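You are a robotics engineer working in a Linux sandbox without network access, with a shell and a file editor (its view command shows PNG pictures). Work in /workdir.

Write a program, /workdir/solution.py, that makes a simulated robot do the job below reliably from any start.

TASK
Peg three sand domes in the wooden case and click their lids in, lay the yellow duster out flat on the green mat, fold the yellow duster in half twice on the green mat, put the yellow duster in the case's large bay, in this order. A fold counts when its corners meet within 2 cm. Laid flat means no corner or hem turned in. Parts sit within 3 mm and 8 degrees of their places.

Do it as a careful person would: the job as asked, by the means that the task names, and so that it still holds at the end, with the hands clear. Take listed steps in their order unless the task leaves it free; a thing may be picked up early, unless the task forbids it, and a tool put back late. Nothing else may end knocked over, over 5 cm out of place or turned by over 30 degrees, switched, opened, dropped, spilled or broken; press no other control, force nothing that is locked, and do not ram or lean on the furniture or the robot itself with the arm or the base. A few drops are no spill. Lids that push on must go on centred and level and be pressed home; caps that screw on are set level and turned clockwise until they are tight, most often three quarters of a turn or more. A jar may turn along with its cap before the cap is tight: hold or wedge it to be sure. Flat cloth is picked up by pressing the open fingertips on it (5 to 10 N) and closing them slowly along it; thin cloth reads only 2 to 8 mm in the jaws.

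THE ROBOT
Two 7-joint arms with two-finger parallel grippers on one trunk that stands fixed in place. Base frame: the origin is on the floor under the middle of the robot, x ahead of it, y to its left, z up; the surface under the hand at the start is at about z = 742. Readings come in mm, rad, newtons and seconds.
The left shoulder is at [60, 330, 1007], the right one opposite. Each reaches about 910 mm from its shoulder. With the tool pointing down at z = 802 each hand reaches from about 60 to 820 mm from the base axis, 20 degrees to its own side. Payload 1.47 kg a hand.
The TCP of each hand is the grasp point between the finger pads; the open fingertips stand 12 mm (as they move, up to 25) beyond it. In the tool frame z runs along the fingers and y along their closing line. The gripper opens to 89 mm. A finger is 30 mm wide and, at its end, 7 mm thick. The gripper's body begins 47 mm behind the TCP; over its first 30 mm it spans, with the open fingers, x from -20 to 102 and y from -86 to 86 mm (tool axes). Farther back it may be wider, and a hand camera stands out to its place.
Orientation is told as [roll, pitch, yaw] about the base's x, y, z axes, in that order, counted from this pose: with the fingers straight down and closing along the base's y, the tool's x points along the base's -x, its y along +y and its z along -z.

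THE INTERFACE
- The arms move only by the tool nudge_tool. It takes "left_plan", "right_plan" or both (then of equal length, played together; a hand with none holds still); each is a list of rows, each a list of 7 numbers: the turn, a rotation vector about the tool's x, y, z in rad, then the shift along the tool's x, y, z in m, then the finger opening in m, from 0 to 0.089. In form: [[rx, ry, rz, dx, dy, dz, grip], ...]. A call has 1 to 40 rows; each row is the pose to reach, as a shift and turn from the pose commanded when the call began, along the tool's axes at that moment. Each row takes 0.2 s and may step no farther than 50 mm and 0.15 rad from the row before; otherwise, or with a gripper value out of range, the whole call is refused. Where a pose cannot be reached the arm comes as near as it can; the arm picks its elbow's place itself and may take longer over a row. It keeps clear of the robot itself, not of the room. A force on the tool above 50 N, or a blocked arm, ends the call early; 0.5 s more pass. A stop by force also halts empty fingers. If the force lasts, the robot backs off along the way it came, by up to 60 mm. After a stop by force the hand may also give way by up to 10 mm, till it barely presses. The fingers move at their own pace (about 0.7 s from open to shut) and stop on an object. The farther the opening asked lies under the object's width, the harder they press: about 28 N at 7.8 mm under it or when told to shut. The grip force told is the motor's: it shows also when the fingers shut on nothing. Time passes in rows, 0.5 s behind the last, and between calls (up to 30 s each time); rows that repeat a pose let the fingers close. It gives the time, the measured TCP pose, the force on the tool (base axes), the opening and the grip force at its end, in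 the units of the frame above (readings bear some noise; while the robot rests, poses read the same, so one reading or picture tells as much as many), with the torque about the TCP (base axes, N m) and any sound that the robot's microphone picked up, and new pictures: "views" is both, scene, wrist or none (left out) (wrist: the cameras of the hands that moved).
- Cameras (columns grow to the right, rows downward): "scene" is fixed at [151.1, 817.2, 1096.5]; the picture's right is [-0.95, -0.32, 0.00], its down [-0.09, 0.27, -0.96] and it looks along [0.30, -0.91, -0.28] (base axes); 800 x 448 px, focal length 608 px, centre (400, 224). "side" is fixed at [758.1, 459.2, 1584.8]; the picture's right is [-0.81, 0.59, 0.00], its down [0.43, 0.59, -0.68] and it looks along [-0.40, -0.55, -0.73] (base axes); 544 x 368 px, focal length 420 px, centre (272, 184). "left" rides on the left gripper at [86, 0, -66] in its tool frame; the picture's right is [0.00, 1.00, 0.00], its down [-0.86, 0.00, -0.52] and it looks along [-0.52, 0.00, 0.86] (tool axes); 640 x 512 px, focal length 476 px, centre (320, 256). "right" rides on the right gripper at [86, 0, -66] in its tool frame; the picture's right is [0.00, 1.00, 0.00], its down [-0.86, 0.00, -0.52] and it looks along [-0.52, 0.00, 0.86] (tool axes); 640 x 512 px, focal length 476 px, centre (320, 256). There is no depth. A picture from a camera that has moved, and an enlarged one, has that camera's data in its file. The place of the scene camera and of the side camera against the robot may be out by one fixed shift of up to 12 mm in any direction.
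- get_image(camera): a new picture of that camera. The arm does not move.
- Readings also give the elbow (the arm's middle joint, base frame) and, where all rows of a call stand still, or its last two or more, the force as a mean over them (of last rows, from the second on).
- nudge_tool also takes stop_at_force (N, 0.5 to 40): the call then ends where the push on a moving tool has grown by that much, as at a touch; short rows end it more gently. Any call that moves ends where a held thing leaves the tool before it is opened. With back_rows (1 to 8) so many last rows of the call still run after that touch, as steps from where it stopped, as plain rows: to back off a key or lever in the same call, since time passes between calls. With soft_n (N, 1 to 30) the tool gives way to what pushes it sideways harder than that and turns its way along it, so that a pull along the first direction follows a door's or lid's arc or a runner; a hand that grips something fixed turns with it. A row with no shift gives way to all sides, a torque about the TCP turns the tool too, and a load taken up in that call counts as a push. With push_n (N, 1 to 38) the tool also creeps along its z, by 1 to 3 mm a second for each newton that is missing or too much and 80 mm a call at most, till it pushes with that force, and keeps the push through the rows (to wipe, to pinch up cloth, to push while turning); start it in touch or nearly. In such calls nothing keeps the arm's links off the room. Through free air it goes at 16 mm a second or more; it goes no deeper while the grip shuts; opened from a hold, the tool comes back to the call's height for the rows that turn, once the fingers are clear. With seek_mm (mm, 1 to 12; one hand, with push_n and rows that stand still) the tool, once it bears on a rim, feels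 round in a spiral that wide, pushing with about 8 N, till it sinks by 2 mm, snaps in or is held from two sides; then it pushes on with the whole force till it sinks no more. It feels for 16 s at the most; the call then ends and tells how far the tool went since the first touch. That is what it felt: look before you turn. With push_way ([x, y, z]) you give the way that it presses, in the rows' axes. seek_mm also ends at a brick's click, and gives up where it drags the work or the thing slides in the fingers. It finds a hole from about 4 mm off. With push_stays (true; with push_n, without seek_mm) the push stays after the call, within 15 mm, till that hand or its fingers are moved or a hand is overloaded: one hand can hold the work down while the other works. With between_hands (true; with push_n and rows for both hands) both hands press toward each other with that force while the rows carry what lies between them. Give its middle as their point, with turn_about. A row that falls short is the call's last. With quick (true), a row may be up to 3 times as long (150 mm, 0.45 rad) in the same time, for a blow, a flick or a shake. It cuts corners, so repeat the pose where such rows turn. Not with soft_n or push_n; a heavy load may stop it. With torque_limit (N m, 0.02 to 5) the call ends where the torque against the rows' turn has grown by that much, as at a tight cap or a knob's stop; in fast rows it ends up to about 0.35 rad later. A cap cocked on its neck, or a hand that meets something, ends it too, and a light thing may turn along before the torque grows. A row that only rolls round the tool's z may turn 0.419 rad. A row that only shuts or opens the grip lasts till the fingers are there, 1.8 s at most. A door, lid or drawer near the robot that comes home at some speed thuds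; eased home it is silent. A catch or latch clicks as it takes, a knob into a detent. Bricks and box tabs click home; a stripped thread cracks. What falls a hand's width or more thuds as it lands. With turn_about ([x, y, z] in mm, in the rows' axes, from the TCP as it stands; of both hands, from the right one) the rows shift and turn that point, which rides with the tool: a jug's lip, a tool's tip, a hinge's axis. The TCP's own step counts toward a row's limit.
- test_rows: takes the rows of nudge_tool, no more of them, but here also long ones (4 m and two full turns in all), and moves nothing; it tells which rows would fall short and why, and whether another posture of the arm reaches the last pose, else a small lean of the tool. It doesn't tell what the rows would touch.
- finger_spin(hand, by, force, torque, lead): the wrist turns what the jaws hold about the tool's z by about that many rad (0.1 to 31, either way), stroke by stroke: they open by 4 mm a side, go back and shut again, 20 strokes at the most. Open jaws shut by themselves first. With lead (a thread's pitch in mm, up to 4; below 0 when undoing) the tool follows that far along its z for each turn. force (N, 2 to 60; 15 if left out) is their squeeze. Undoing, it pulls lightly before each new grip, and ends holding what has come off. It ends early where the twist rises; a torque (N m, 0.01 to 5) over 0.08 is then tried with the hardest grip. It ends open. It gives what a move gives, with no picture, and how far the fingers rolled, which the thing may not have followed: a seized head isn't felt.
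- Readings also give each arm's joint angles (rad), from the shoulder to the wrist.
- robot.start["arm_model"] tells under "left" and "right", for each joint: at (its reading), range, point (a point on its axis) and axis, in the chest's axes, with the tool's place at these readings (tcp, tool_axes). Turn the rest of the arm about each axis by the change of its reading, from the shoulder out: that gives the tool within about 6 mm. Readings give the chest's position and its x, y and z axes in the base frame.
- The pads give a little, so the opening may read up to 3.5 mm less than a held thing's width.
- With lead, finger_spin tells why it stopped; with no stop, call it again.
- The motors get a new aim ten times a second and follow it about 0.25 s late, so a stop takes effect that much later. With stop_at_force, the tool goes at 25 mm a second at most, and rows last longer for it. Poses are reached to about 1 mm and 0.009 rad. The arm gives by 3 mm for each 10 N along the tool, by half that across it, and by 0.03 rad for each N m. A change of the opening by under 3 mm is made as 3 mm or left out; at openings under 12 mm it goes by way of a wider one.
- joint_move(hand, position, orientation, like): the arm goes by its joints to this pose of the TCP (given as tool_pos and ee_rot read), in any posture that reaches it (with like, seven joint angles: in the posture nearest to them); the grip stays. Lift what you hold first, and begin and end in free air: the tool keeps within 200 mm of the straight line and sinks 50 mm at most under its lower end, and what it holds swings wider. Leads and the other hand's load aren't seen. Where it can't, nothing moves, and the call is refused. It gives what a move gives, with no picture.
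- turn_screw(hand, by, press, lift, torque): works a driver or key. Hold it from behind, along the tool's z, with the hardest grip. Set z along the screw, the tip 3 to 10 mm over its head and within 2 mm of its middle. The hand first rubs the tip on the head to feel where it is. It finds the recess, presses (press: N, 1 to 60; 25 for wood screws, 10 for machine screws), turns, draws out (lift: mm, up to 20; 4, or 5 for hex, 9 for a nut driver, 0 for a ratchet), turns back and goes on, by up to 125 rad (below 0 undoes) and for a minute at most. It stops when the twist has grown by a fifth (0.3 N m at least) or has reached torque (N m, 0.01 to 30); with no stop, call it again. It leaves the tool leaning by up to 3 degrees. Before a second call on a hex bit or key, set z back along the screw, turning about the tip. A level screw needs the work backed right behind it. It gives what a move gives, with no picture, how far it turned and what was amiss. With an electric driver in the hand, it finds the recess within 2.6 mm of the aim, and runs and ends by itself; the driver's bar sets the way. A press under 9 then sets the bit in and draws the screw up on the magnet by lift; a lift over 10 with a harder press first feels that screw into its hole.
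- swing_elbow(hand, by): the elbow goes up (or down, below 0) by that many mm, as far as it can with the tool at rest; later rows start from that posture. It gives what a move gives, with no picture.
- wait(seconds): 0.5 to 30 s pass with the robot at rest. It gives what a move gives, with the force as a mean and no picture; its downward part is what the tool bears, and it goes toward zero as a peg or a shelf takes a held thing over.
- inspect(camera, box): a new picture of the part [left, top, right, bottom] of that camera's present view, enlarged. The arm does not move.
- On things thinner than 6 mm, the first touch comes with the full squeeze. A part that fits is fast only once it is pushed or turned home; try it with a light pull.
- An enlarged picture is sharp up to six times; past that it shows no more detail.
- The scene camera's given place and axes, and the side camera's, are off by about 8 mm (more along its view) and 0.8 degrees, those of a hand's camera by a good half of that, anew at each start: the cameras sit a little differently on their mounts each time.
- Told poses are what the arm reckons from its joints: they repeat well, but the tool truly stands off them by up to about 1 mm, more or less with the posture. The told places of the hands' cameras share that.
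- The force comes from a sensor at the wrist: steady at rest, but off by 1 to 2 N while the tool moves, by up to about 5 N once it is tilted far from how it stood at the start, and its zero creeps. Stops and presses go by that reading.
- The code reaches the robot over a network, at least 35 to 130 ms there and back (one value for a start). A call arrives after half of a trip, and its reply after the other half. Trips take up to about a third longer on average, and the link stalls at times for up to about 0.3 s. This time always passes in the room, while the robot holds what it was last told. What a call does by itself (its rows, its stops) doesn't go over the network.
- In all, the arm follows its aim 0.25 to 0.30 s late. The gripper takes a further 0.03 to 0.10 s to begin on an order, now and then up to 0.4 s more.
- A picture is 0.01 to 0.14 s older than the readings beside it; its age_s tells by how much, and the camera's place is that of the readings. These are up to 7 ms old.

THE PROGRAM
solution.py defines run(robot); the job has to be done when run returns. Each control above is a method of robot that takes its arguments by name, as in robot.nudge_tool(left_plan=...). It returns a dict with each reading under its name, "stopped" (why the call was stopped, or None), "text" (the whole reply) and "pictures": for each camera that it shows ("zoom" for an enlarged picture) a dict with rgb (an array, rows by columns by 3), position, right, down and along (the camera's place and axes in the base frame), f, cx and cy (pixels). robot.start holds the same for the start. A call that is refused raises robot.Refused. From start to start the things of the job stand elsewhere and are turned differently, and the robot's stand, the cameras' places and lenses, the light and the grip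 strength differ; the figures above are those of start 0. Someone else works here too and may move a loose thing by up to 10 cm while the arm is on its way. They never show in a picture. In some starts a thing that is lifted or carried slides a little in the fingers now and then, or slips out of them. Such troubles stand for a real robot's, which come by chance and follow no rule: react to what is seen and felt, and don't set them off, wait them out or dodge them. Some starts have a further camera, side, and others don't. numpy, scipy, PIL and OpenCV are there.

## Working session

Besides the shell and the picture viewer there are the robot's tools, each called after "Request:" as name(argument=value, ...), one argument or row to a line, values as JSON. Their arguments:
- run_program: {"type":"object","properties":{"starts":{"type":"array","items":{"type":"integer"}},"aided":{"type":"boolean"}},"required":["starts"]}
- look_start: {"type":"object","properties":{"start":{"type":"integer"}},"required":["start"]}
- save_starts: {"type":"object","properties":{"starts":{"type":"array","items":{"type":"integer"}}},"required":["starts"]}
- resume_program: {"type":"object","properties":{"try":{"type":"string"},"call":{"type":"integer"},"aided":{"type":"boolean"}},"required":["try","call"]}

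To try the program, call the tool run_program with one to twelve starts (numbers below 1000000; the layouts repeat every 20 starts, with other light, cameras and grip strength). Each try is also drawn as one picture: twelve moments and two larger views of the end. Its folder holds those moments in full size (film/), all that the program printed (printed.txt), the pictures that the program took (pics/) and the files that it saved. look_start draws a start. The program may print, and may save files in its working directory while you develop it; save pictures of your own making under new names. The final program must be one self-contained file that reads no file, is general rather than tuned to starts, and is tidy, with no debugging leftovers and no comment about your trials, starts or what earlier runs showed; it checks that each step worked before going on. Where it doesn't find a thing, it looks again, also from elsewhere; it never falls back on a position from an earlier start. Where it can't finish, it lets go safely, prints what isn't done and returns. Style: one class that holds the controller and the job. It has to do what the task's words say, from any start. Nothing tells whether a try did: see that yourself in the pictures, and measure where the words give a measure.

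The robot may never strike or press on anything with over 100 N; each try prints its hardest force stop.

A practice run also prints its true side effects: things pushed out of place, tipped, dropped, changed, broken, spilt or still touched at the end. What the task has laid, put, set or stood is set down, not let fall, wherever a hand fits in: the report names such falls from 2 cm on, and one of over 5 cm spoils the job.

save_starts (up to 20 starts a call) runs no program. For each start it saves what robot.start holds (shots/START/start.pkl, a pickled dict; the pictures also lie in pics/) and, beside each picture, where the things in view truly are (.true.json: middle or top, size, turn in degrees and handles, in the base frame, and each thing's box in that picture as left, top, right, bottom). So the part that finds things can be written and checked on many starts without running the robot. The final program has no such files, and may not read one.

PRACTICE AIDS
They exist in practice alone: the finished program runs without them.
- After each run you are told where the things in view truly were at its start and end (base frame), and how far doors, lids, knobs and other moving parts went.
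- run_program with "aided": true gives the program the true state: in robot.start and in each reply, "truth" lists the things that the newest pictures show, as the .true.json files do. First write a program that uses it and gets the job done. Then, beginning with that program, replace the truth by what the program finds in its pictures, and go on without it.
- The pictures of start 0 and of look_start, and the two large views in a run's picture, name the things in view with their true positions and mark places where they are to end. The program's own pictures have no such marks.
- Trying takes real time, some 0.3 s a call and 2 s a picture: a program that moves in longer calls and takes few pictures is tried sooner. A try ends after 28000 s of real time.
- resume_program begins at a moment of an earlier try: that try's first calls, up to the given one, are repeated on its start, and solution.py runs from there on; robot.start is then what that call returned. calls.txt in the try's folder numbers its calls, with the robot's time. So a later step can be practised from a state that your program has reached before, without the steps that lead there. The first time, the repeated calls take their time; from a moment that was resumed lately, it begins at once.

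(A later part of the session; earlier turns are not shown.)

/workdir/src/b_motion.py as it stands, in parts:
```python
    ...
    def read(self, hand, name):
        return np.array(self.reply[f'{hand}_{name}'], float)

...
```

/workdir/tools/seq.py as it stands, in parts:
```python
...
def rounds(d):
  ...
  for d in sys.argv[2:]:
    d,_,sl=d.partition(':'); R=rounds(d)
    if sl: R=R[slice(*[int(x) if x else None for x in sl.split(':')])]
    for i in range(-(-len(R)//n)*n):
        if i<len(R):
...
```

Request:
run_program(
  starts=[20,21,22,23,25,26,30,33,34,35,37,38],
  aided=true,
)

```text
start 20: the program ran to its end; ended at 311 s after 158 calls; force stops 0; side effects: duster is still touched; picture: runs/021_start20/film.png
truly, at the start (base frame, mm): collared sand dome middle [306.0, 269.0, 768.0], turned -93.0 degrees; collared sand dome middle [374.0, 265.0, 768.0], turned -93.0 degrees; collared sand dome middle [450.0, 254.0, 768.0], turned -39.0 degrees; cast lid middle [303.0, 211.0, 756.0], turned -93.0 degrees; cast lid middle [246.0, 292.0, 748.0], turned -35.0 degrees; cast lid middle [448.0, 197.0, 756.0], turned -23.0 degrees; yellow duster middle [467.0, -279.0, 761.0], its own corners [[425.0, -302.0, 743.0], [341.0, -322.0, 744.0], [505.0, -220.0, 775.0], [587.0, -269.0, 743.0]], 21% lying open; green mat top [592.0, 10.0, 742.0], turned -90.0 degrees; case's large bay top [427.0, 50.0, 748.0], turned -90.0 degrees; dome board middle [372.0, 242.0, 746.0], turned -93.0 degrees; wooden case middle [390.0, 50.0, 754.0], turned -90.0 degrees
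truly, at the end (base frame, mm): collared sand dome middle [306.0, 269.0, 768.0], turned -93.0 degrees; collared sand dome middle [374.0, 265.0, 768.0], turned -93.0 degrees; collared sand dome middle [450.0, 254.0, 768.0], turned -39.0 degrees; cast lid middle [303.0, 211.0, 756.0], turned -93.0 degrees; cast lid middle [246.0, 292.0, 748.0], turned -35.0 degrees; cast lid middle [448.0, 197.0, 756.0], turned -23.0 degrees; yellow duster middle [480.0, -196.0, 750.0], its own corners [[578.0, -253.0, 748.0], [540.0, -283.0, 755.0], [532.0, -290.0, 743.0], [562.0, -232.0, 743.0]], 26% lying open; green mat top [592.0, 10.0, 742.0], turned -90.0 degrees; case's large bay top [428.0, 55.0, 748.0], turned -90.0 degrees; wooden case middle [391.0, 55.0, 754.0], turned -90.0 degrees; dome board middle [372.0, 242.0, 746.0], turned -93.0 degrees
real 1002 [None, None, None] [None, None, None]

start 21: the program ran to its end; ended at 285 s after 161 calls; force stops 0; side effects: none; picture: runs/021_start21/film.png
truly, at the start (base frame, mm): collared sand dome middle [277.0, 323.0, 765.0], turned 115.0 degrees; collared sand dome middle [351.0, 274.0, 768.0], turned -93.0 degrees; collared sand dome middle [413.0, 213.0, 768.0], turned 176.0 degrees; cast lid middle [313.0, 218.0, 756.0], turned 22.0 degrees; cast lid middle [354.0, 230.0, 756.0], turned -62.0 degrees; cast lid middle [468.0, 299.0, 748.0], turned 117.0 degrees; yellow duster middle [547.0, -329.0, 764.0], its own corners [[528.0, -359.0, 743.0], [423.0, -359.0, 753.0], [534.0, -307.0, 789.0], [677.0, -332.0, 743.0]], 23% lying open; green mat top [591.0, 10.0, 742.0], turned -90.0 degrees; case's large bay top [427.0, 50.0, 748.0], turned -90.0 degrees; wooden case middle [390.0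, 50.0, 754.0], turned -90.0 degrees; dome board middle [350.0, 250.0, 746.0], turned -93.0 degrees
truly, at the end (base frame, mm): collared sand dome middle [277.0, 323.0, 765.0], turned 115.0 degrees; collared sand dome middle [351.0, 274.0, 768.0], turned -93.0 degrees; collared sand dome middle [413.0, 213.0, 768.0], turned 176.0 degrees; cast lid middle [313.0, 218.0, 756.0], turned 22.0 degrees; cast lid middle [354.0, 230.0, 756.0], turned -62.0 degrees; cast lid middle [468.0, 299.0, 748.0], turned 117.0 degrees; yellow duster middle [438.0, 81.0, 762.0], its own corners [[485.0, -7.0, 749.0], [502.0, 107.0, 749.0], [465.0, 151.0, 749.0], [481.0, -8.0, 750.0]], 30% lying open; green mat top [591.0, 10.0, 742.0], turned -90.0 degrees; case's large bay top [427.0, 50.0, 748.0], turned -90.0 degrees; dome board middle [350.0, 250.0, 746.0], turned -93.0 degrees; wooden case middle [390.0, 50.0, 754.0], turned -90.0 degrees
real 827 [None, None, None] [None, None, None]

start 22: the program ran to its end; ended at 382 s after 218 calls; force stops 0; side effects: none; picture: runs/021_start22/film.png
truly, at the start (base frame, mm): collared sand dome middle [260.0, 416.0, 765.0], turned 168.0 degrees; collared sand dome middle [332.0, 307.0, 768.0], turned 1.0 degrees; collared sand dome middle [414.0, 415.0, 766.0], turned -168.0 degrees; cast lid middle [261.0, 273.0, 748.0], turned 48.0 degrees; cast lid middle [337.0, 418.0, 748.0], turned -129.0 degrees; cast lid middle [398.0, 358.0, 756.0], turned 4.0 degrees; yellow duster middle [512.0, -210.0, 762.0], its own corners [[482.0, -251.0, 743.0], [385.0, -237.0, 751.0], [594.0, -178.0, 758.0], [651.0, -201.0, 743.0]], 25% lying open; green mat top [591.0, 110.0, 742.0], turned -90.0 degrees; case's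 large bay top [427.0, 150.0, 748.0], turned -90.0 degrees; wooden case middle [390.0, 150.0, 754.0], turned -90.0 degrees; dome board middle [355.0, 350.0, 746.0], turned -90.0 degrees
truly, at the end (base frame, mm): collared sand dome middle [260.0, 416.0, 765.0], turned 168.0 degrees; collared sand dome middle [332.0, 307.0, 768.0], turned 1.0 degrees; collared sand dome middle [414.0, 415.0, 766.0], turned -168.0 degrees; cast lid middle [261.0, 273.0, 748.0], turned 48.0 degrees; cast lid middle [337.0, 418.0, 748.0], turned -129.0 degrees; cast lid middle [398.0, 358.0, 756.0], turned 4.0 degrees; yellow duster middle [500.0, -189.0, 744.0], its own corners [[660.0, -351.0, 750.0], [361.0, -354.0, 744.0], [348.0, -28.0, 743.0], [638.0, -30.0, 743.0]], 97% lying open; green mat top [591.0, 110.0, 742.0], turned -90.0 degrees; case's large bay top [427.0, 150.0, 748.0], turned -90.0 degrees; dome board middle [355.0, 350.0, 746.0], turned -90.0 degrees; wooden case middle [390.0, 150.0, 754.0], turned -90.0 degrees
real 1091 [None, None, None] [None, None, None]

start 23: the program ran to its end; ended at 227 s after 125 calls; force stops 0; side effects: duster is still touched; picture: runs/021_start23/film.png
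truly, at the start (base frame, mm): collared sand dome middle [300.0, 387.0, 768.0], turned -23.0 degrees; collared sand dome middle [461.0, 329.0, 768.0], turned 34.0 degrees; collared sand dome middle [462.0, 416.0, 765.0], turned -151.0 degrees; cast lid middle [333.0, 292.0, 756.0], turned 151.0 degrees; cast lid middle [381.0, 327.0, 756.0], turned 109.0 degrees; cast lid middle [244.0, 340.0, 748.0], turned 178.0 degrees; yellow duster middle [509.0, -168.0, 767.0], its own corners [[489.0, -177.0, 743.0], [392.0, -188.0, 764.0], [631.0, -206.0, 763.0], [620.0, -196.0, 743.0]], 22% lying open; green mat top [591.0, 110.0, 742.0], turned -90.0 degrees; case's large bay top [427.0, 150.0, 748.0], turned -90.0 degrees; dome board middle [376.0, 345.0, 746.0], turned -88.0 degrees; wooden case middle [390.0, 150.0, 754.0], turned -90.0 degrees
truly, at the end (base frame, mm): collared sand dome middle [300.0, 387.0, 768.0], turned -23.0 degrees; collared sand dome middle [461.0, 329.0, 768.0], turned 34.0 degrees; collared sand dome middle [462.0, 416.0, 765.0], turned -151.0 degrees; cast lid middle [333.0, 292.0, 756.0], turned 151.0 degrees; cast lid middle [381.0, 327.0, 756.0], turned 109.0 degrees; cast lid middle [244.0, 340.0, 748.0], turned 178.0 degrees; yellow duster middle [479.0, -116.0, 751.0], its own corners [[562.0, -200.0, 754.0], [495.0, -207.0, 744.0], [522.0, -195.0, 764.0], [521.0, -216.0, 743.0]], 24% lying open; green mat top [591.0, 110.0, 742.0], turned -90.0 degrees; case's large bay top [427.0, 150.0, 748.0], turned -90.0 degrees; wooden case middle [390.0, 150.0, 754.0], turned -90.0 degrees; dome board middle [376.0, 345.0, 746.0], turned -88.0 degrees
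real 706 [None, None, None] [None, None, None]

start 25: the program ran to its end; ended at 410 s after 220 calls; force stops 0; side effects: none; picture: runs/021_start25/film.png
truly, at the start (base frame, mm): collared sand dome middle [361.0, 405.0, 768.0], turned 87.0 degrees; collared sand dome middle [435.0, 383.0, 768.0], turned -93.0 degrees; collared sand dome middle [551.0, 392.0, 765.0], turned -152.0 degrees; cast lid middle [428.0, 290.0, 748.0], turned -68.0 degrees; cast lid middle [481.0, 289.0, 748.0], turned -16.0 degrees; cast lid middle [552.0, 339.0, 748.0], turned 91.0 degrees; yellow duster middle [568.0, -235.0, 763.0], its own corners [[549.0, -263.0, 743.0], [436.0, -246.0, 748.0], [679.0, -235.0, 760.0], [686.0, -261.0, 744.0]], 24% lying open; green mat top [691.0, 110.0, 742.0], turned -90.0 degrees; case's large bay top [527.0, 150.0, 748.0], turned -90.0 degrees; wooden case middle [490.0, 150.0, 754.0], turned -90.0 degrees; dome board middle [433.0, 392.0, 746.0], turned -107.0 degrees
truly, at the end (base frame, mm): collared sand dome middle [361.0, 405.0, 768.0], turned 87.0 degrees; collared sand dome middle [435.0, 383.0, 768.0], turned -93.0 degrees; collared sand dome middle [551.0, 392.0, 765.0], turned -152.0 degrees; cast lid middle [428.0, 290.0, 748.0], turned -68.0 degrees; cast lid middle [481.0, 289.0, 748.0], turned -16.0 degrees; cast lid middle [552.0, 339.0, 748.0], turned 91.0 degrees; yellow duster middle [568.0, -173.0, 744.0], its own corners [[730.0, -11.0, 749.0], [435.0, -27.0, 743.0], [403.0, -334.0, 746.0], [714.0, -343.0, 747.0]], 96% lying open; green mat top [691.0, 110.0, 742.0], turned -90.0 degrees; case's large bay top [527.0, 150.0, 748.0], turned -90.0 degrees; dome board middle [433.0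, 392.0, 746.0], turned -107.0 degrees; wooden case middle [490.0, 150.0, 754.0], turned -90.0 degrees
real 1312 [None, None, None] [None, None, None]

start 26: the program ran to its end; ended at 420 s after 213 calls; force stops 0; side effects: none; picture: runs/021_start26/film.png
truly, at the start (base frame, mm): collared sand dome middle [291.0, 217.0, 765.0], turned -77.0 degrees; collared sand dome middle [404.0, 271.0, 765.0], turned -145.0 degrees; collared sand dome middle [472.0, 227.0, 768.0], turned -88.0 degrees; cast lid middle [310.0, 173.0, 756.0], turned 99.0 degrees; cast lid middle [364.0, 158.0, 756.0], turned 11.0 degrees; cast lid middle [473.0, 169.0, 756.0], turned -38.0 degrees; yellow duster middle [587.0, -358.0, 763.0], its own corners [[587.0, -390.0, 743.0], [489.0, -436.0, 747.0], [576.0, -362.0, 795.0], [721.0, -345.0, 743.0]], 26% lying open; green mat top [642.0, -40.0, 742.0], turned -90.0 degrees; case's large bay top [477.0, 0.0, 748.0], turned -90.0 degrees; wooden case middle [440.0, 0.0, 754.0], turned -90.0 degrees; dome board middle [404.0, 201.0, 746.0], turned -88.0 degrees
truly, at the end (base frame, mm): collared sand dome middle [291.0, 217.0, 765.0], turned -77.0 degrees; collared sand dome middle [404.0, 271.0, 765.0], turned -145.0 degrees; collared sand dome middle [472.0, 227.0, 768.0], turned -88.0 degrees; cast lid middle [310.0, 173.0, 756.0], turned 99.0 degrees; cast lid middle [364.0, 158.0, 756.0], turned 11.0 degrees; cast lid middle [473.0, 169.0, 756.0], turned -38.0 degrees; yellow duster middle [474.0, 10.0, 754.0], its own corners [[553.0, -72.0, 749.0], [570.0, -40.0, 752.0], [556.0, -56.0, 749.0], [546.0, -59.0, 749.0]], 27% lying open; green mat top [642.0, -40.0, 742.0], turned -90.0 degrees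; case's large bay top [477.0, 16.0, 748.0], turned -91.0 degrees; dome board middle [404.0, 201.0, 746.0], turned -88.0 degrees; wooden case middle [440.0, 16.0, 754.0], turned -91.0 degrees
real 1257 [None, None, None] [None, None, None]

start 30: the program ran to its end; ended at 363 s after 177 calls; force stops 0; side effects: none; picture: runs/021_start30/film.png
truly, at the start (base frame, mm): collared sand dome middle [356.0, 420.0, 765.0], turned -86.0 degrees; collared sand dome middle [419.0, 390.0, 768.0], turned -152.0 degrees; collared sand dome middle [495.0, 363.0, 768.0], turned -95.0 degrees; cast lid middle [519.0, 317.0, 756.0], turned 47.0 degrees; cast lid middle [393.0, 318.0, 756.0], turned 170.0 degrees; cast lid middle [458.0, 290.0, 756.0], turned 87.0 degrees; yellow duster middle [649.0, -226.0, 763.0], its own corners [[624.0, -245.0, 743.0], [529.0, -251.0, 743.0], [751.0, -256.0, 787.0], [768.0, -246.0, 743.0]], 26% lying open; green mat top [691.0, 110.0, 742.0], turned -90.0 degrees; case's large bay top [527.0, 150.0, 748.0], turned -90.0 degrees; wooden case middle [490.0, 150.0, 754.0], turned -90.0 degrees; dome board middle [425.0, 344.0, 746.0], turned -95.0 degrees
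truly, at the end (base frame, mm): collared sand dome middle [356.0, 420.0, 765.0], turned -86.0 degrees; collared sand dome middle [419.0, 390.0, 768.0], turned -152.0 degrees; collared sand dome middle [495.0, 363.0, 768.0], turned -95.0 degrees; cast lid middle [519.0, 317.0, 756.0], turned 47.0 degrees; cast lid middle [393.0, 318.0, 756.0], turned 170.0 degrees; cast lid middle [458.0, 290.0, 756.0], turned 87.0 degrees; yellow duster middle [569.0, -165.0, 743.0], its own corners [[725.0, 1.0, 748.0], [446.0, -33.0, 743.0], [417.0, -330.0, 752.0], [708.0, -318.0, 743.0]], 99% lying open; green mat top [691.0, 110.0, 742.0], turned -90.0 degrees; case's large bay top [527.0, 150.0, 748.0], turned -90.0 degrees; dome board middle [425.0, 344.0, 746.0], turned -95.0 degrees; wooden case middle [490.0, 150.0, 754.0], turned -90.0 degrees
real 1020 [None, None, None] [None, None, None]

start 33: the program ran to its end; ended at 248 s after 134 calls; force stops 0; side effects: none; picture: runs/021_start33/film.png
truly, at the start (base frame, mm): collared sand dome middle [369.0, 291.0, 768.0], turned 6.0 degrees; collared sand dome middle [368.0, 217.0, 768.0], turned -101.0 degrees; collared sand dome middle [553.0, 291.0, 768.0], turned 117.0 degrees; cast lid middle [561.0, 212.0, 749.0], turned 26.0 degrees; cast lid middle [471.0, 174.0, 748.0], turned -125.0 degrees; cast lid middle [434.0, 319.0, 748.0], turned 56.0 degrees; yellow duster middle [544.0, -340.0, 763.0], its own corners [[526.0, -365.0, 743.0], [427.0, -418.0, 757.0], [511.0, -357.0, 796.0], [676.0, -335.0, 744.0]], 28% lying open; green mat top [691.0, 10.0, 742.0], turned -90.0 degrees; case's large bay top [527.0, 50.0, 748.0], turned -90.0 degrees; dome board middle [455.0, 250.0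, 746.0], turned -90.0 degrees; wooden case middle [490.0, 50.0, 754.0], turned -90.0 degrees
truly, at the end (base frame, mm): collared sand dome middle [369.0, 291.0, 768.0], turned 6.0 degrees; collared sand dome middle [368.0, 217.0, 768.0], turned -101.0 degrees; collared sand dome middle [553.0, 291.0, 768.0], turned 117.0 degrees; cast lid middle [561.0, 212.0, 749.0], turned 26.0 degrees; cast lid middle [473.0, 178.0, 748.0], turned -109.0 degrees; cast lid middle [434.0, 319.0, 748.0], turned 56.0 degrees; yellow duster middle [530.0, 75.0, 760.0], its own corners [[615.0, 49.0, 765.0], [586.0, 8.0, 777.0], [594.0, -3.0, 749.0], [562.0, 97.0, 749.0]], 24% lying open; green mat top [691.0, 10.0, 742.0], turned -90.0 degrees; case's large bay top [529.0, 56.0, 748.0], turned -91.0 degrees; dome board middle [455.0, 250.0, 746.0], turned -90.0 degrees; wooden case middle [492.0, 56.0, 754.0], turned -91.0 degrees
real 763 [None, None, None] [None, None, None]

start 34: the program ran to its end; ended at 281 s after 149 calls; force stops 0; side effects: none; picture: runs/021_start34/film.png
truly, at the start (base frame, mm): collared sand dome middle [322.0, 415.0, 768.0], turned 32.0 degrees; collared sand dome middle [407.0, 455.0, 768.0], turned -103.0 degrees; collared sand dome middle [477.0, 461.0, 768.0], turned -165.0 degrees; cast lid middle [353.0, 363.0, 756.0], turned -76.0 degrees; cast lid middle [437.0, 394.0, 756.0], turned -95.0 degrees; cast lid middle [384.0, 370.0, 756.0], turned 140.0 degrees; yellow duster middle [510.0, -151.0, 764.0], its own corners [[468.0, -158.0, 743.0], [391.0, -103.0, 759.0], [561.0, -107.0, 791.0], [617.0, -221.0, 743.0]], 20% lying open; green mat top [641.0, 160.0, 742.0], turned -90.0 degrees; case's large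 bay top [477.0, 200.0, 748.0], turned -90.0 degrees; wooden case middle [440.0, 200.0, 754.0], turned -90.0 degrees; folded red t-shirt middle [389.0, 913.0, 771.0], turned 1.0 degrees; dome board middle [411.0, 412.0, 746.0], turned -76.0 degrees; folded red t-shirt middle [397.0, 923.0, 750.0], turned -1.0 degrees
truly, at the end (base frame, mm): collared sand dome middle [322.0, 415.0, 768.0], turned 32.0 degrees; collared sand dome middle [407.0, 455.0, 768.0], turned -103.0 degrees; collared sand dome middle [477.0, 461.0, 768.0], turned -165.0 degrees; cast lid middle [353.0, 363.0, 756.0], turned -76.0 degrees; cast lid middle [437.0, 394.0, 756.0], turned -95.0 degrees; cast lid middle [384.0, 370.0, 756.0], turned 140.0 degrees; yellow duster middle [483.0, 223.0, 758.0], its own corners [[551.0, 144.0, 749.0], [553.0, 124.0, 749.0], [554.0, 174.0, 749.0], [561.0, 239.0, 749.0]], 29% lying open; green mat top [641.0, 160.0, 742.0], turned -90.0 degrees; case's large bay top [477.0, 200.0, 748.0], turned -90.0 degrees; dome board middle [411.0, 412.0, 746.0], turned -76.0 degrees; wooden case middle [440.0, 200.0, 754.0], turned -90.0 degrees
real 797 [None, None, None] [None, None, None]

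start 35: the program ran to its end; ended at 453 s after 247 calls; force stops 0; side effects: none; picture: runs/021_start35/film.png
truly, at the start (base frame, mm): collared sand dome middle [395.0, 416.0, 766.0], turned 166.0 degrees; collared sand dome middle [481.0, 464.0, 766.0], turned 143.0 degrees; collared sand dome middle [575.0, 468.0, 765.0], turned -86.0 degrees; cast lid middle [458.0, 404.0, 756.0], turned 141.0 degrees; cast lid middle [447.0, 355.0, 756.0], turned 84.0 degrees; cast lid middle [511.0, 337.0, 748.0], turned -168.0 degrees; yellow duster middle [564.0, -159.0, 766.0], its own corners [[537.0, -170.0, 743.0], [448.0, -146.0, 765.0], [583.0, -102.0, 779.0], [712.0, -194.0, 743.0]], 23% lying open; green mat top [741.0, 160.0, 742.0], turned -90.0 degrees; case's large bay top [577.0, 200.0, 748.0], turned -90.0 degrees; wooden case middle [540.0, 200.0, 754.0], turned -90.0 degrees; dome board middle [505.0, 400.0, 746.0], turned -90.0 degrees
truly, at the end (base frame, mm): collared sand dome middle [395.0, 416.0, 766.0], turned 166.0 degrees; collared sand dome middle [481.0, 464.0, 766.0], turned 143.0 degrees; collared sand dome middle [575.0, 468.0, 765.0], turned -86.0 degrees; cast lid middle [458.0, 404.0, 756.0], turned 141.0 degrees; cast lid middle [447.0, 355.0, 756.0], turned 84.0 degrees; cast lid middle [511.0, 337.0, 748.0], turned -168.0 degrees; yellow duster middle [582.0, 200.0, 757.0], its own corners [[635.0, 169.0, 749.0], [669.0, 152.0, 750.0], [669.0, 131.0, 756.0], [621.0, 97.0, 749.0]], 27% lying open; green mat top [741.0, 160.0, 742.0], turned -90.0 degrees; case's large bay top [579.0, 205.0, 748.0], turned -90.0 degrees; dome board middle [505.0, 400.0, 746.0], turned -90.0 degrees; wooden case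 middle [542.0, 205.0, 754.0], turned -90.0 degrees
real 1481 [None, None, None] [None, None, None]

start 37: the program ran to its end; ended at 418 s after 221 calls; force stops 0; side effects: none; picture: runs/021_start37/film.png
truly, at the start (base frame, mm): collared sand dome middle [401.0, 206.0, 768.0], turned -103.0 degrees; collared sand dome middle [411.0, 279.0, 768.0], turned -171.0 degrees; collared sand dome middle [523.0, 274.0, 768.0], turned -90.0 degrees; cast lid middle [342.0, 291.0, 748.0], turned 9.0 degrees; cast lid middle [463.0, 187.0, 749.0], turned 22.0 degrees; cast lid middle [578.0, 212.0, 748.0], turned 147.0 degrees; yellow duster middle [635.0, -268.0, 762.0], its own corners [[630.0, -280.0, 743.0], [534.0, -302.0, 754.0], [596.0, -286.0, 786.0], [774.0, -266.0, 743.0]], 26% lying open; green mat top [691.0, 10.0, 742.0], turned -90.0 degrees; case's large bay top [527.0, 50.0, 748.0], turned -90.0 degrees; wooden case middle [490.0, 50.0, 754.0], turned -90.0 degrees; dome board middle [455.0, 250.0, 746.0], turned -90.0 degrees
truly, at the end (base frame, mm): collared sand dome middle [401.0, 206.0, 768.0], turned -103.0 degrees; collared sand dome middle [411.0, 279.0, 768.0], turned -171.0 degrees; collared sand dome middle [523.0, 274.0, 768.0], turned -90.0 degrees; cast lid middle [342.0, 291.0, 748.0], turned 9.0 degrees; cast lid middle [463.0, 187.0, 749.0], turned 22.0 degrees; cast lid middle [578.0, 212.0, 748.0], turned 147.0 degrees; yellow duster middle [539.0, 40.0, 754.0], its own corners [[611.0, -50.0, 754.0], [631.0, -1.0, 749.0], [610.0, -51.0, 749.0], [571.0, -40.0, 749.0]], 27% lying open; green mat top [691.0, 10.0, 742.0], turned -90.0 degrees; case's large bay top [531.0, 58.0, 748.0], turned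 -91.0 degrees; dome board middle [455.0, 250.0, 746.0], turned -90.0 degrees; wooden case middle [494.0, 58.0, 754.0], turned -91.0 degrees
real 1316 [None, None, None] [None, None, None]

start 38: the program ran to its end; ended at 467 s after 235 calls; force stops 0; side effects: none; picture: runs/021_start38/film.png
truly, at the start (base frame, mm): collared sand dome middle [399.0, 456.0, 765.0], turned -59.0 degrees; collared sand dome middle [609.0, 467.0, 765.0], turned -2.0 degrees; collared sand dome middle [622.0, 389.0, 765.0], turned -3.0 degrees; cast lid middle [505.0, 428.0, 756.0], turned -121.0 degrees; cast lid middle [411.0, 362.0, 756.0], turned 144.0 degrees; cast lid middle [529.0, 362.0, 756.0], turned 41.0 degrees; yellow duster middle [659.0, -152.0, 763.0], its own corners [[630.0, -166.0, 743.0], [532.0, -184.0, 762.0], [629.0, -158.0, 798.0], [790.0, -129.0, 743.0]], 24% lying open; green mat top [741.0, 160.0, 742.0], turned -90.0 degrees; case's large bay top [577.0, 200.0, 748.0], turned -90.0 degrees; dome board middle [508.0, 406.0, 746.0], turned -94.0 degrees; wooden case middle [540.0, 200.0, 754.0], turned -90.0 degrees
truly, at the end (base frame, mm): collared sand dome middle [399.0, 456.0, 765.0], turned -59.0 degrees; collared sand dome middle [609.0, 467.0, 765.0], turned -2.0 degrees; collared sand dome middle [622.0, 389.0, 765.0], turned -3.0 degrees; cast lid middle [505.0, 428.0, 756.0], turned -121.0 degrees; cast lid middle [411.0, 362.0, 756.0], turned 144.0 degrees; cast lid middle [529.0, 362.0, 756.0], turned 41.0 degrees; yellow duster middle [457.0, -205.0, 746.0], its own corners [[382.0, 21.0, 751.0], [554.0, -188.0, 743.0], [398.0, -436.0, 754.0], [603.0, -209.0, 745.0]], 48% lying open; green mat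 top [741.0, 160.0, 742.0], turned -90.0 degrees; case's large bay top [577.0, 200.0, 748.0], turned -90.0 degrees; dome board middle [508.0, 406.0, 746.0], turned -94.0 degrees; wooden case middle [540.0, 200.0, 754.0], turned -90.0 degrees
real 1428 [None, None, None] [None, None, None]
```

```bash
cd /workdir; python3 - <<'E'
p='tools/seq.py'; s=open(p).read()
s=s.replace("d,_,sl=d.partition(':'); R=rounds(d)","d,_,sl=d.partition(':'); R=[r for r in rounds(d) if '_top_' in r['f']]")
s=s.replace("for i in range(-(-len(R)//n)*n):","for i in range(len(R)):")
open(p,'w').write(s)
E
for s in 20 21 22 23 25 26 30 33 34 35 37 38; do echo "== $s $(grep -o "'ridge': '[a-z]*'" runs/021_start$s/log.txt) $(grep -E "DO |ROUND|FLAT|TROUBLE|MISS" runs/021_start$s/log.txt | awk '{ if($2=="ROUND") printf "%s ",$4; else if($2=="DO") printf "%s, ",$3; else printf "%s ",$2 }')"; grep -E "TROUBLE|Error|Trouble|joints off|short" runs/021_start$s/log.txt | grep -v "joints off \[[-0., ]*\]$" | cut -c1-150 | head -5; done; python3 tools/seq.py 9 runs/021_start{20,21,22,23,25,26}
```

```text
== 20 'ridge': 'across' 301 one, 189 ends, inf hem+1, 50 hem-1, 9 pull, 7 pull, 3 FLAT MISS MISS MISS 
  13.8    joints off [-0.01, -0.02, 0.03, -0.01, -0.02, 0.0, 0.02]
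 128.4 short right 6.2 0.009 []
 158.8 short left 6.3 0.012 []
 158.8 short right 6.5 0.008 []
    raise Trouble('a pinch missed')
== 21 'ridge': 'along' 298 one, inf ends, inf hem+1, 70 hem-1, 19 pull, 6 FLAT MISS MISS 
  13.6    joints off [-0.0, -0.02, 0.04, 0.0, -0.03, -0.0, 0.02]
 135.2    joints off [0.01, -0.04, -0.09, -0.01, 0.09, -0.04, 0.0]
 219.6 short left 7.7 0.007 []
== 22 'ridge': 'diag' 287 one, inf ends, inf hem+1, MISS 67 hem-1, MISS 18 pull, 8 pull, 7 hem+1, MISS 13 hem-1, MISS 19 pull, 9 pull, 8 hem+1, MISS 13 hem-1, MISS NOT 
  13.8    joints off [-0.0, -0.02, 0.03, -0.0, -0.03, -0.0, 0.02]
  43.0    joints off [0.09, -0.0, -0.09, -0.0, -0.02, -0.0, 0.02]
  75.7 short right 6.0 0.013 []
  76.7 short left 6.8 0.012 []
 198.7    joints off [-0.02, 0.01, 0.03, -0.01, -0.02, 0.01, 0.02]
== 23 'ridge': 'across' 318 one, inf ends, inf hem+1, 4 FLAT MISS MISS MISS 
  15.2    joints off [-0.0, -0.02, 0.03, -0.0, -0.02, -0.0, 0.01]
  35.0    joints off [0.03, -0.01, -0.02, -0.0, -0.01, -0.0, 0.01]
 105.8 short right 7.0 0.015 []
 139.0 short left 6.2 0.007 []
 172.4 short left 9.1 0.013 []
== 25 'ridge': 'diag' 299 one, 214 ends, inf hem+1, MISS 94 hem-1, 33 pull, 34 hem+1, MISS 99 hem-1, 29 pull, 29 hem+1, MISS MISS 39 hem-1, 38 pull, 38 hem+1, NOT 
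  14.2    joints off [-0.01, -0.02, 0.03, -0.01, -0.02, 0.0, 0.01]
  31.2    joints off [0.04, -0.01, -0.03, 0.0, -0.02, -0.01, 0.01]
  80.2 short right 6.4 0.002 []
 111.7 short right 6.4 0.015 []
 122.2 short right 7.2 0.011 []
== 26 'ridge': 'across' 291 one, 112 ends, MISS inf hem+1, 60 hem-1, 53 pull, 22 pull, 11 hem+1, 21 hem-1, 17 pull, 14 hem+1, 6 FLAT 
  11.3    joints off [-0.0, -0.02, 0.03, -0.0, -0.02, 0.0, 0.02]
 162.4 short left 6.5 0.014 []
 162.4 short right 6.1 0.009 []
 220.5 short right 6.2 0.005 []
== 30 'ridge': 'along' 307 one, 219 ends, 162 hem+1, 23 hem-1, 24 pull, 22 pull, 21 hem+1, 20 hem-1, 27 pull, 28 hem+1, 20 hem-1, 28 pull, NOT 
  14.8    joints off [0.01, -0.03, 0.04, 0.01, -0.04, -0.01, 0.02]
  19.7    joints off [-0.01, 0.02, 0.0, 0.0, 0.02, -0.0, -0.01]
== 33 'ridge': 'along' 260 one, MISS inf ends, 16 pull, 3 FLAT MISS MISS 
  13.9    joints off [0.0, -0.02, 0.02, 0.0, -0.02, -0.01, 0.01]
  90.1 short right 6.4 0.009 []
 145.1 short right 8.0 0.015 []
 147.9 short right 8.1 0.015 []
 170.8 short left 8.3 0.015 []
== 34 'ridge': 'diag' 294 one, 226 ends, MISS 44 pull, 41 hem-1, 14 pull, 5 FLAT 
  15.7    joints off [-0.0, -0.0, 0.01, 0.01, -0.0, -0.0, 0.0]
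  37.9    joints off [-0.02, 0.01, 0.03, -0.01, -0.01, 0.01, 0.0]
  41.4    joints off [-0.03, -0.0, 0.03, 0.0, -0.01, 0.0, 0.01]
  56.2 short right 8.9 0.003 []
  78.1    joints off [-0.01, -0.0, 0.02, -0.0, -0.02, -0.0, 0.01]
== 35 'ridge': 'across' inf one, 179 ends, TROUBLE inf hem+1, MISS 39 hem-1, MISS 72 hem+1, 43 hem-1, MISS 17 pull, 10 pull, 4 FLAT MISS MISS 
  13.2    joints off [0.02, -0.0, -0.02, 0.0, 0.01, -0.0, -0.01]
  37.1    joints off [-0.01, 0.0, 0.01, -0.0, -0.0, 0.01, -0.0]
  64.7    joints off [0.01, 0.01, -0.01, -0.0, 0.01, 0.01, -0.0]
  88.0 TROUBLE stopped in row 3 (right hand): the arm was blocked (forearm on something outside); the commanded pose is now the measured one
  92.9    joints off [0.04, 0.0, -0.04, -0.0, -0.01, 0.0, 0.01]
== 37 'ridge': 'diag' 299 one, inf ends, MISS inf hem+1, MISS 43 hem-1, 19 pull, 9 pull, 9 hem-1, MISS 27 pull, 8 pull, 4 FLAT MISS MISS 
  14.1    joints off [-0.0, -0.02, 0.03, -0.0, -0.02, -0.0, 0.02]
  73.9 short right 6.3 0.01 []
 196.6    joints off [0.04, 0.01, -0.03, -0.0, -0.01, 0.0, 0.01]
 202.7    joints off [0.01, -0.04, -0.08, -0.0, 0.07, -0.04, 0.01]
 208.2 short right 6.7 0.015 []
== 38 'ridge': 'across' 294 one, MISS inf ends, inf hem+1, inf one, inf ends, inf hem+1, inf hem+1, inf one, 166 ends, inf hem+1, 162 one, inf ends, NOT 
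  15.9    joints off [0.03, -0.0, -0.05, 0.0, 0.01, -0.01, -0.01]
  37.7    joints off [-0.0, -0.0, 0.01, 0.0, -0.01, -0.0, 0.0]
  93.0    joints off [-0.01, -0.0, 0.01, 0.0, -0.01, -0.0, 0.0]
 103.3 short left 6.1 0.007 []
 162.1    joints off [0.02, -0.01, -0.05, 0.0, 0.02, -0.01, -0.01]
```

View /workdir/tmp/a.png

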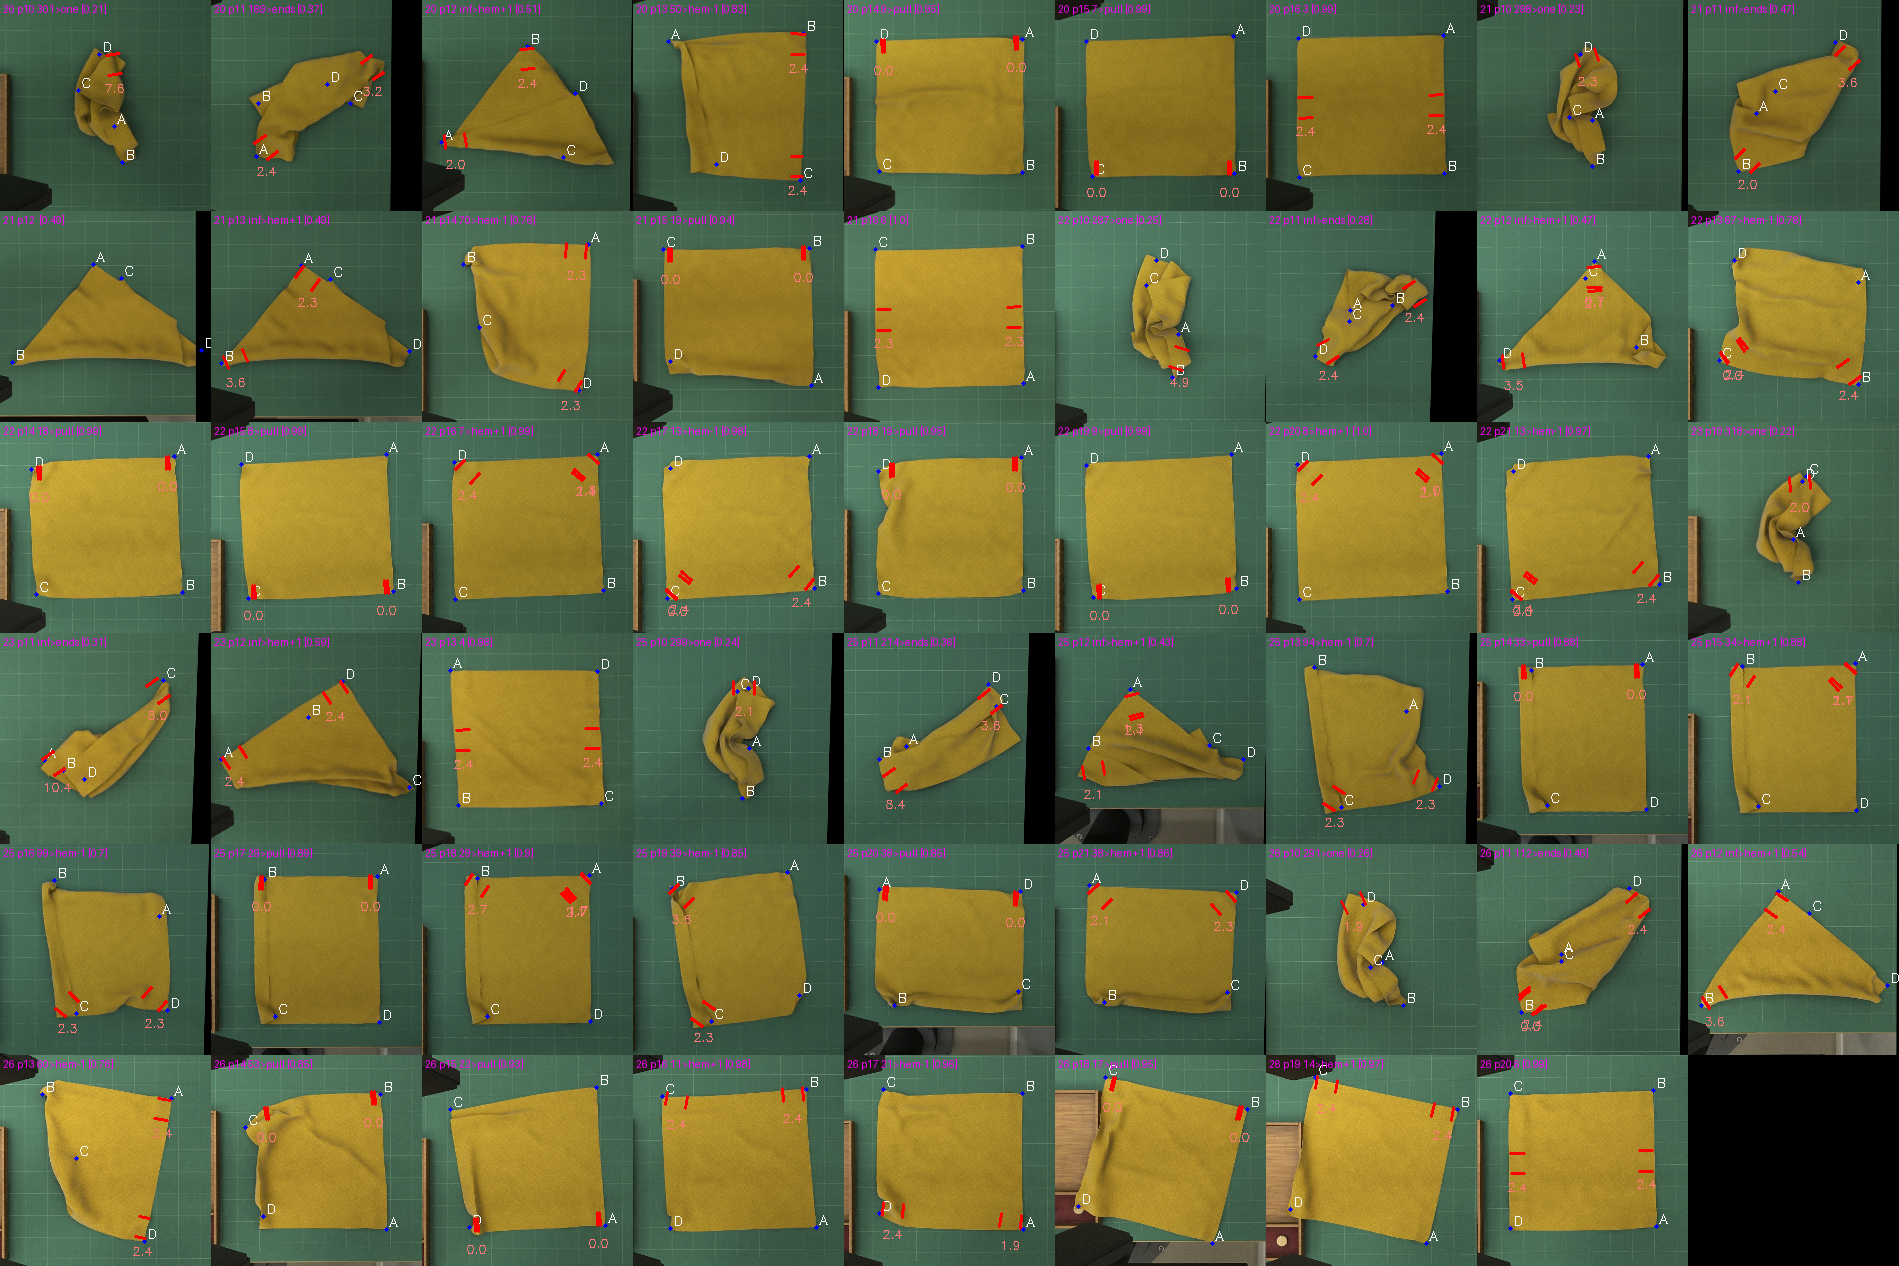

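```bash
cd /workdir; python3 tools/seq.py 9 runs/021_start{30,33,34,35,37,38}
```

```text
(no output)
```

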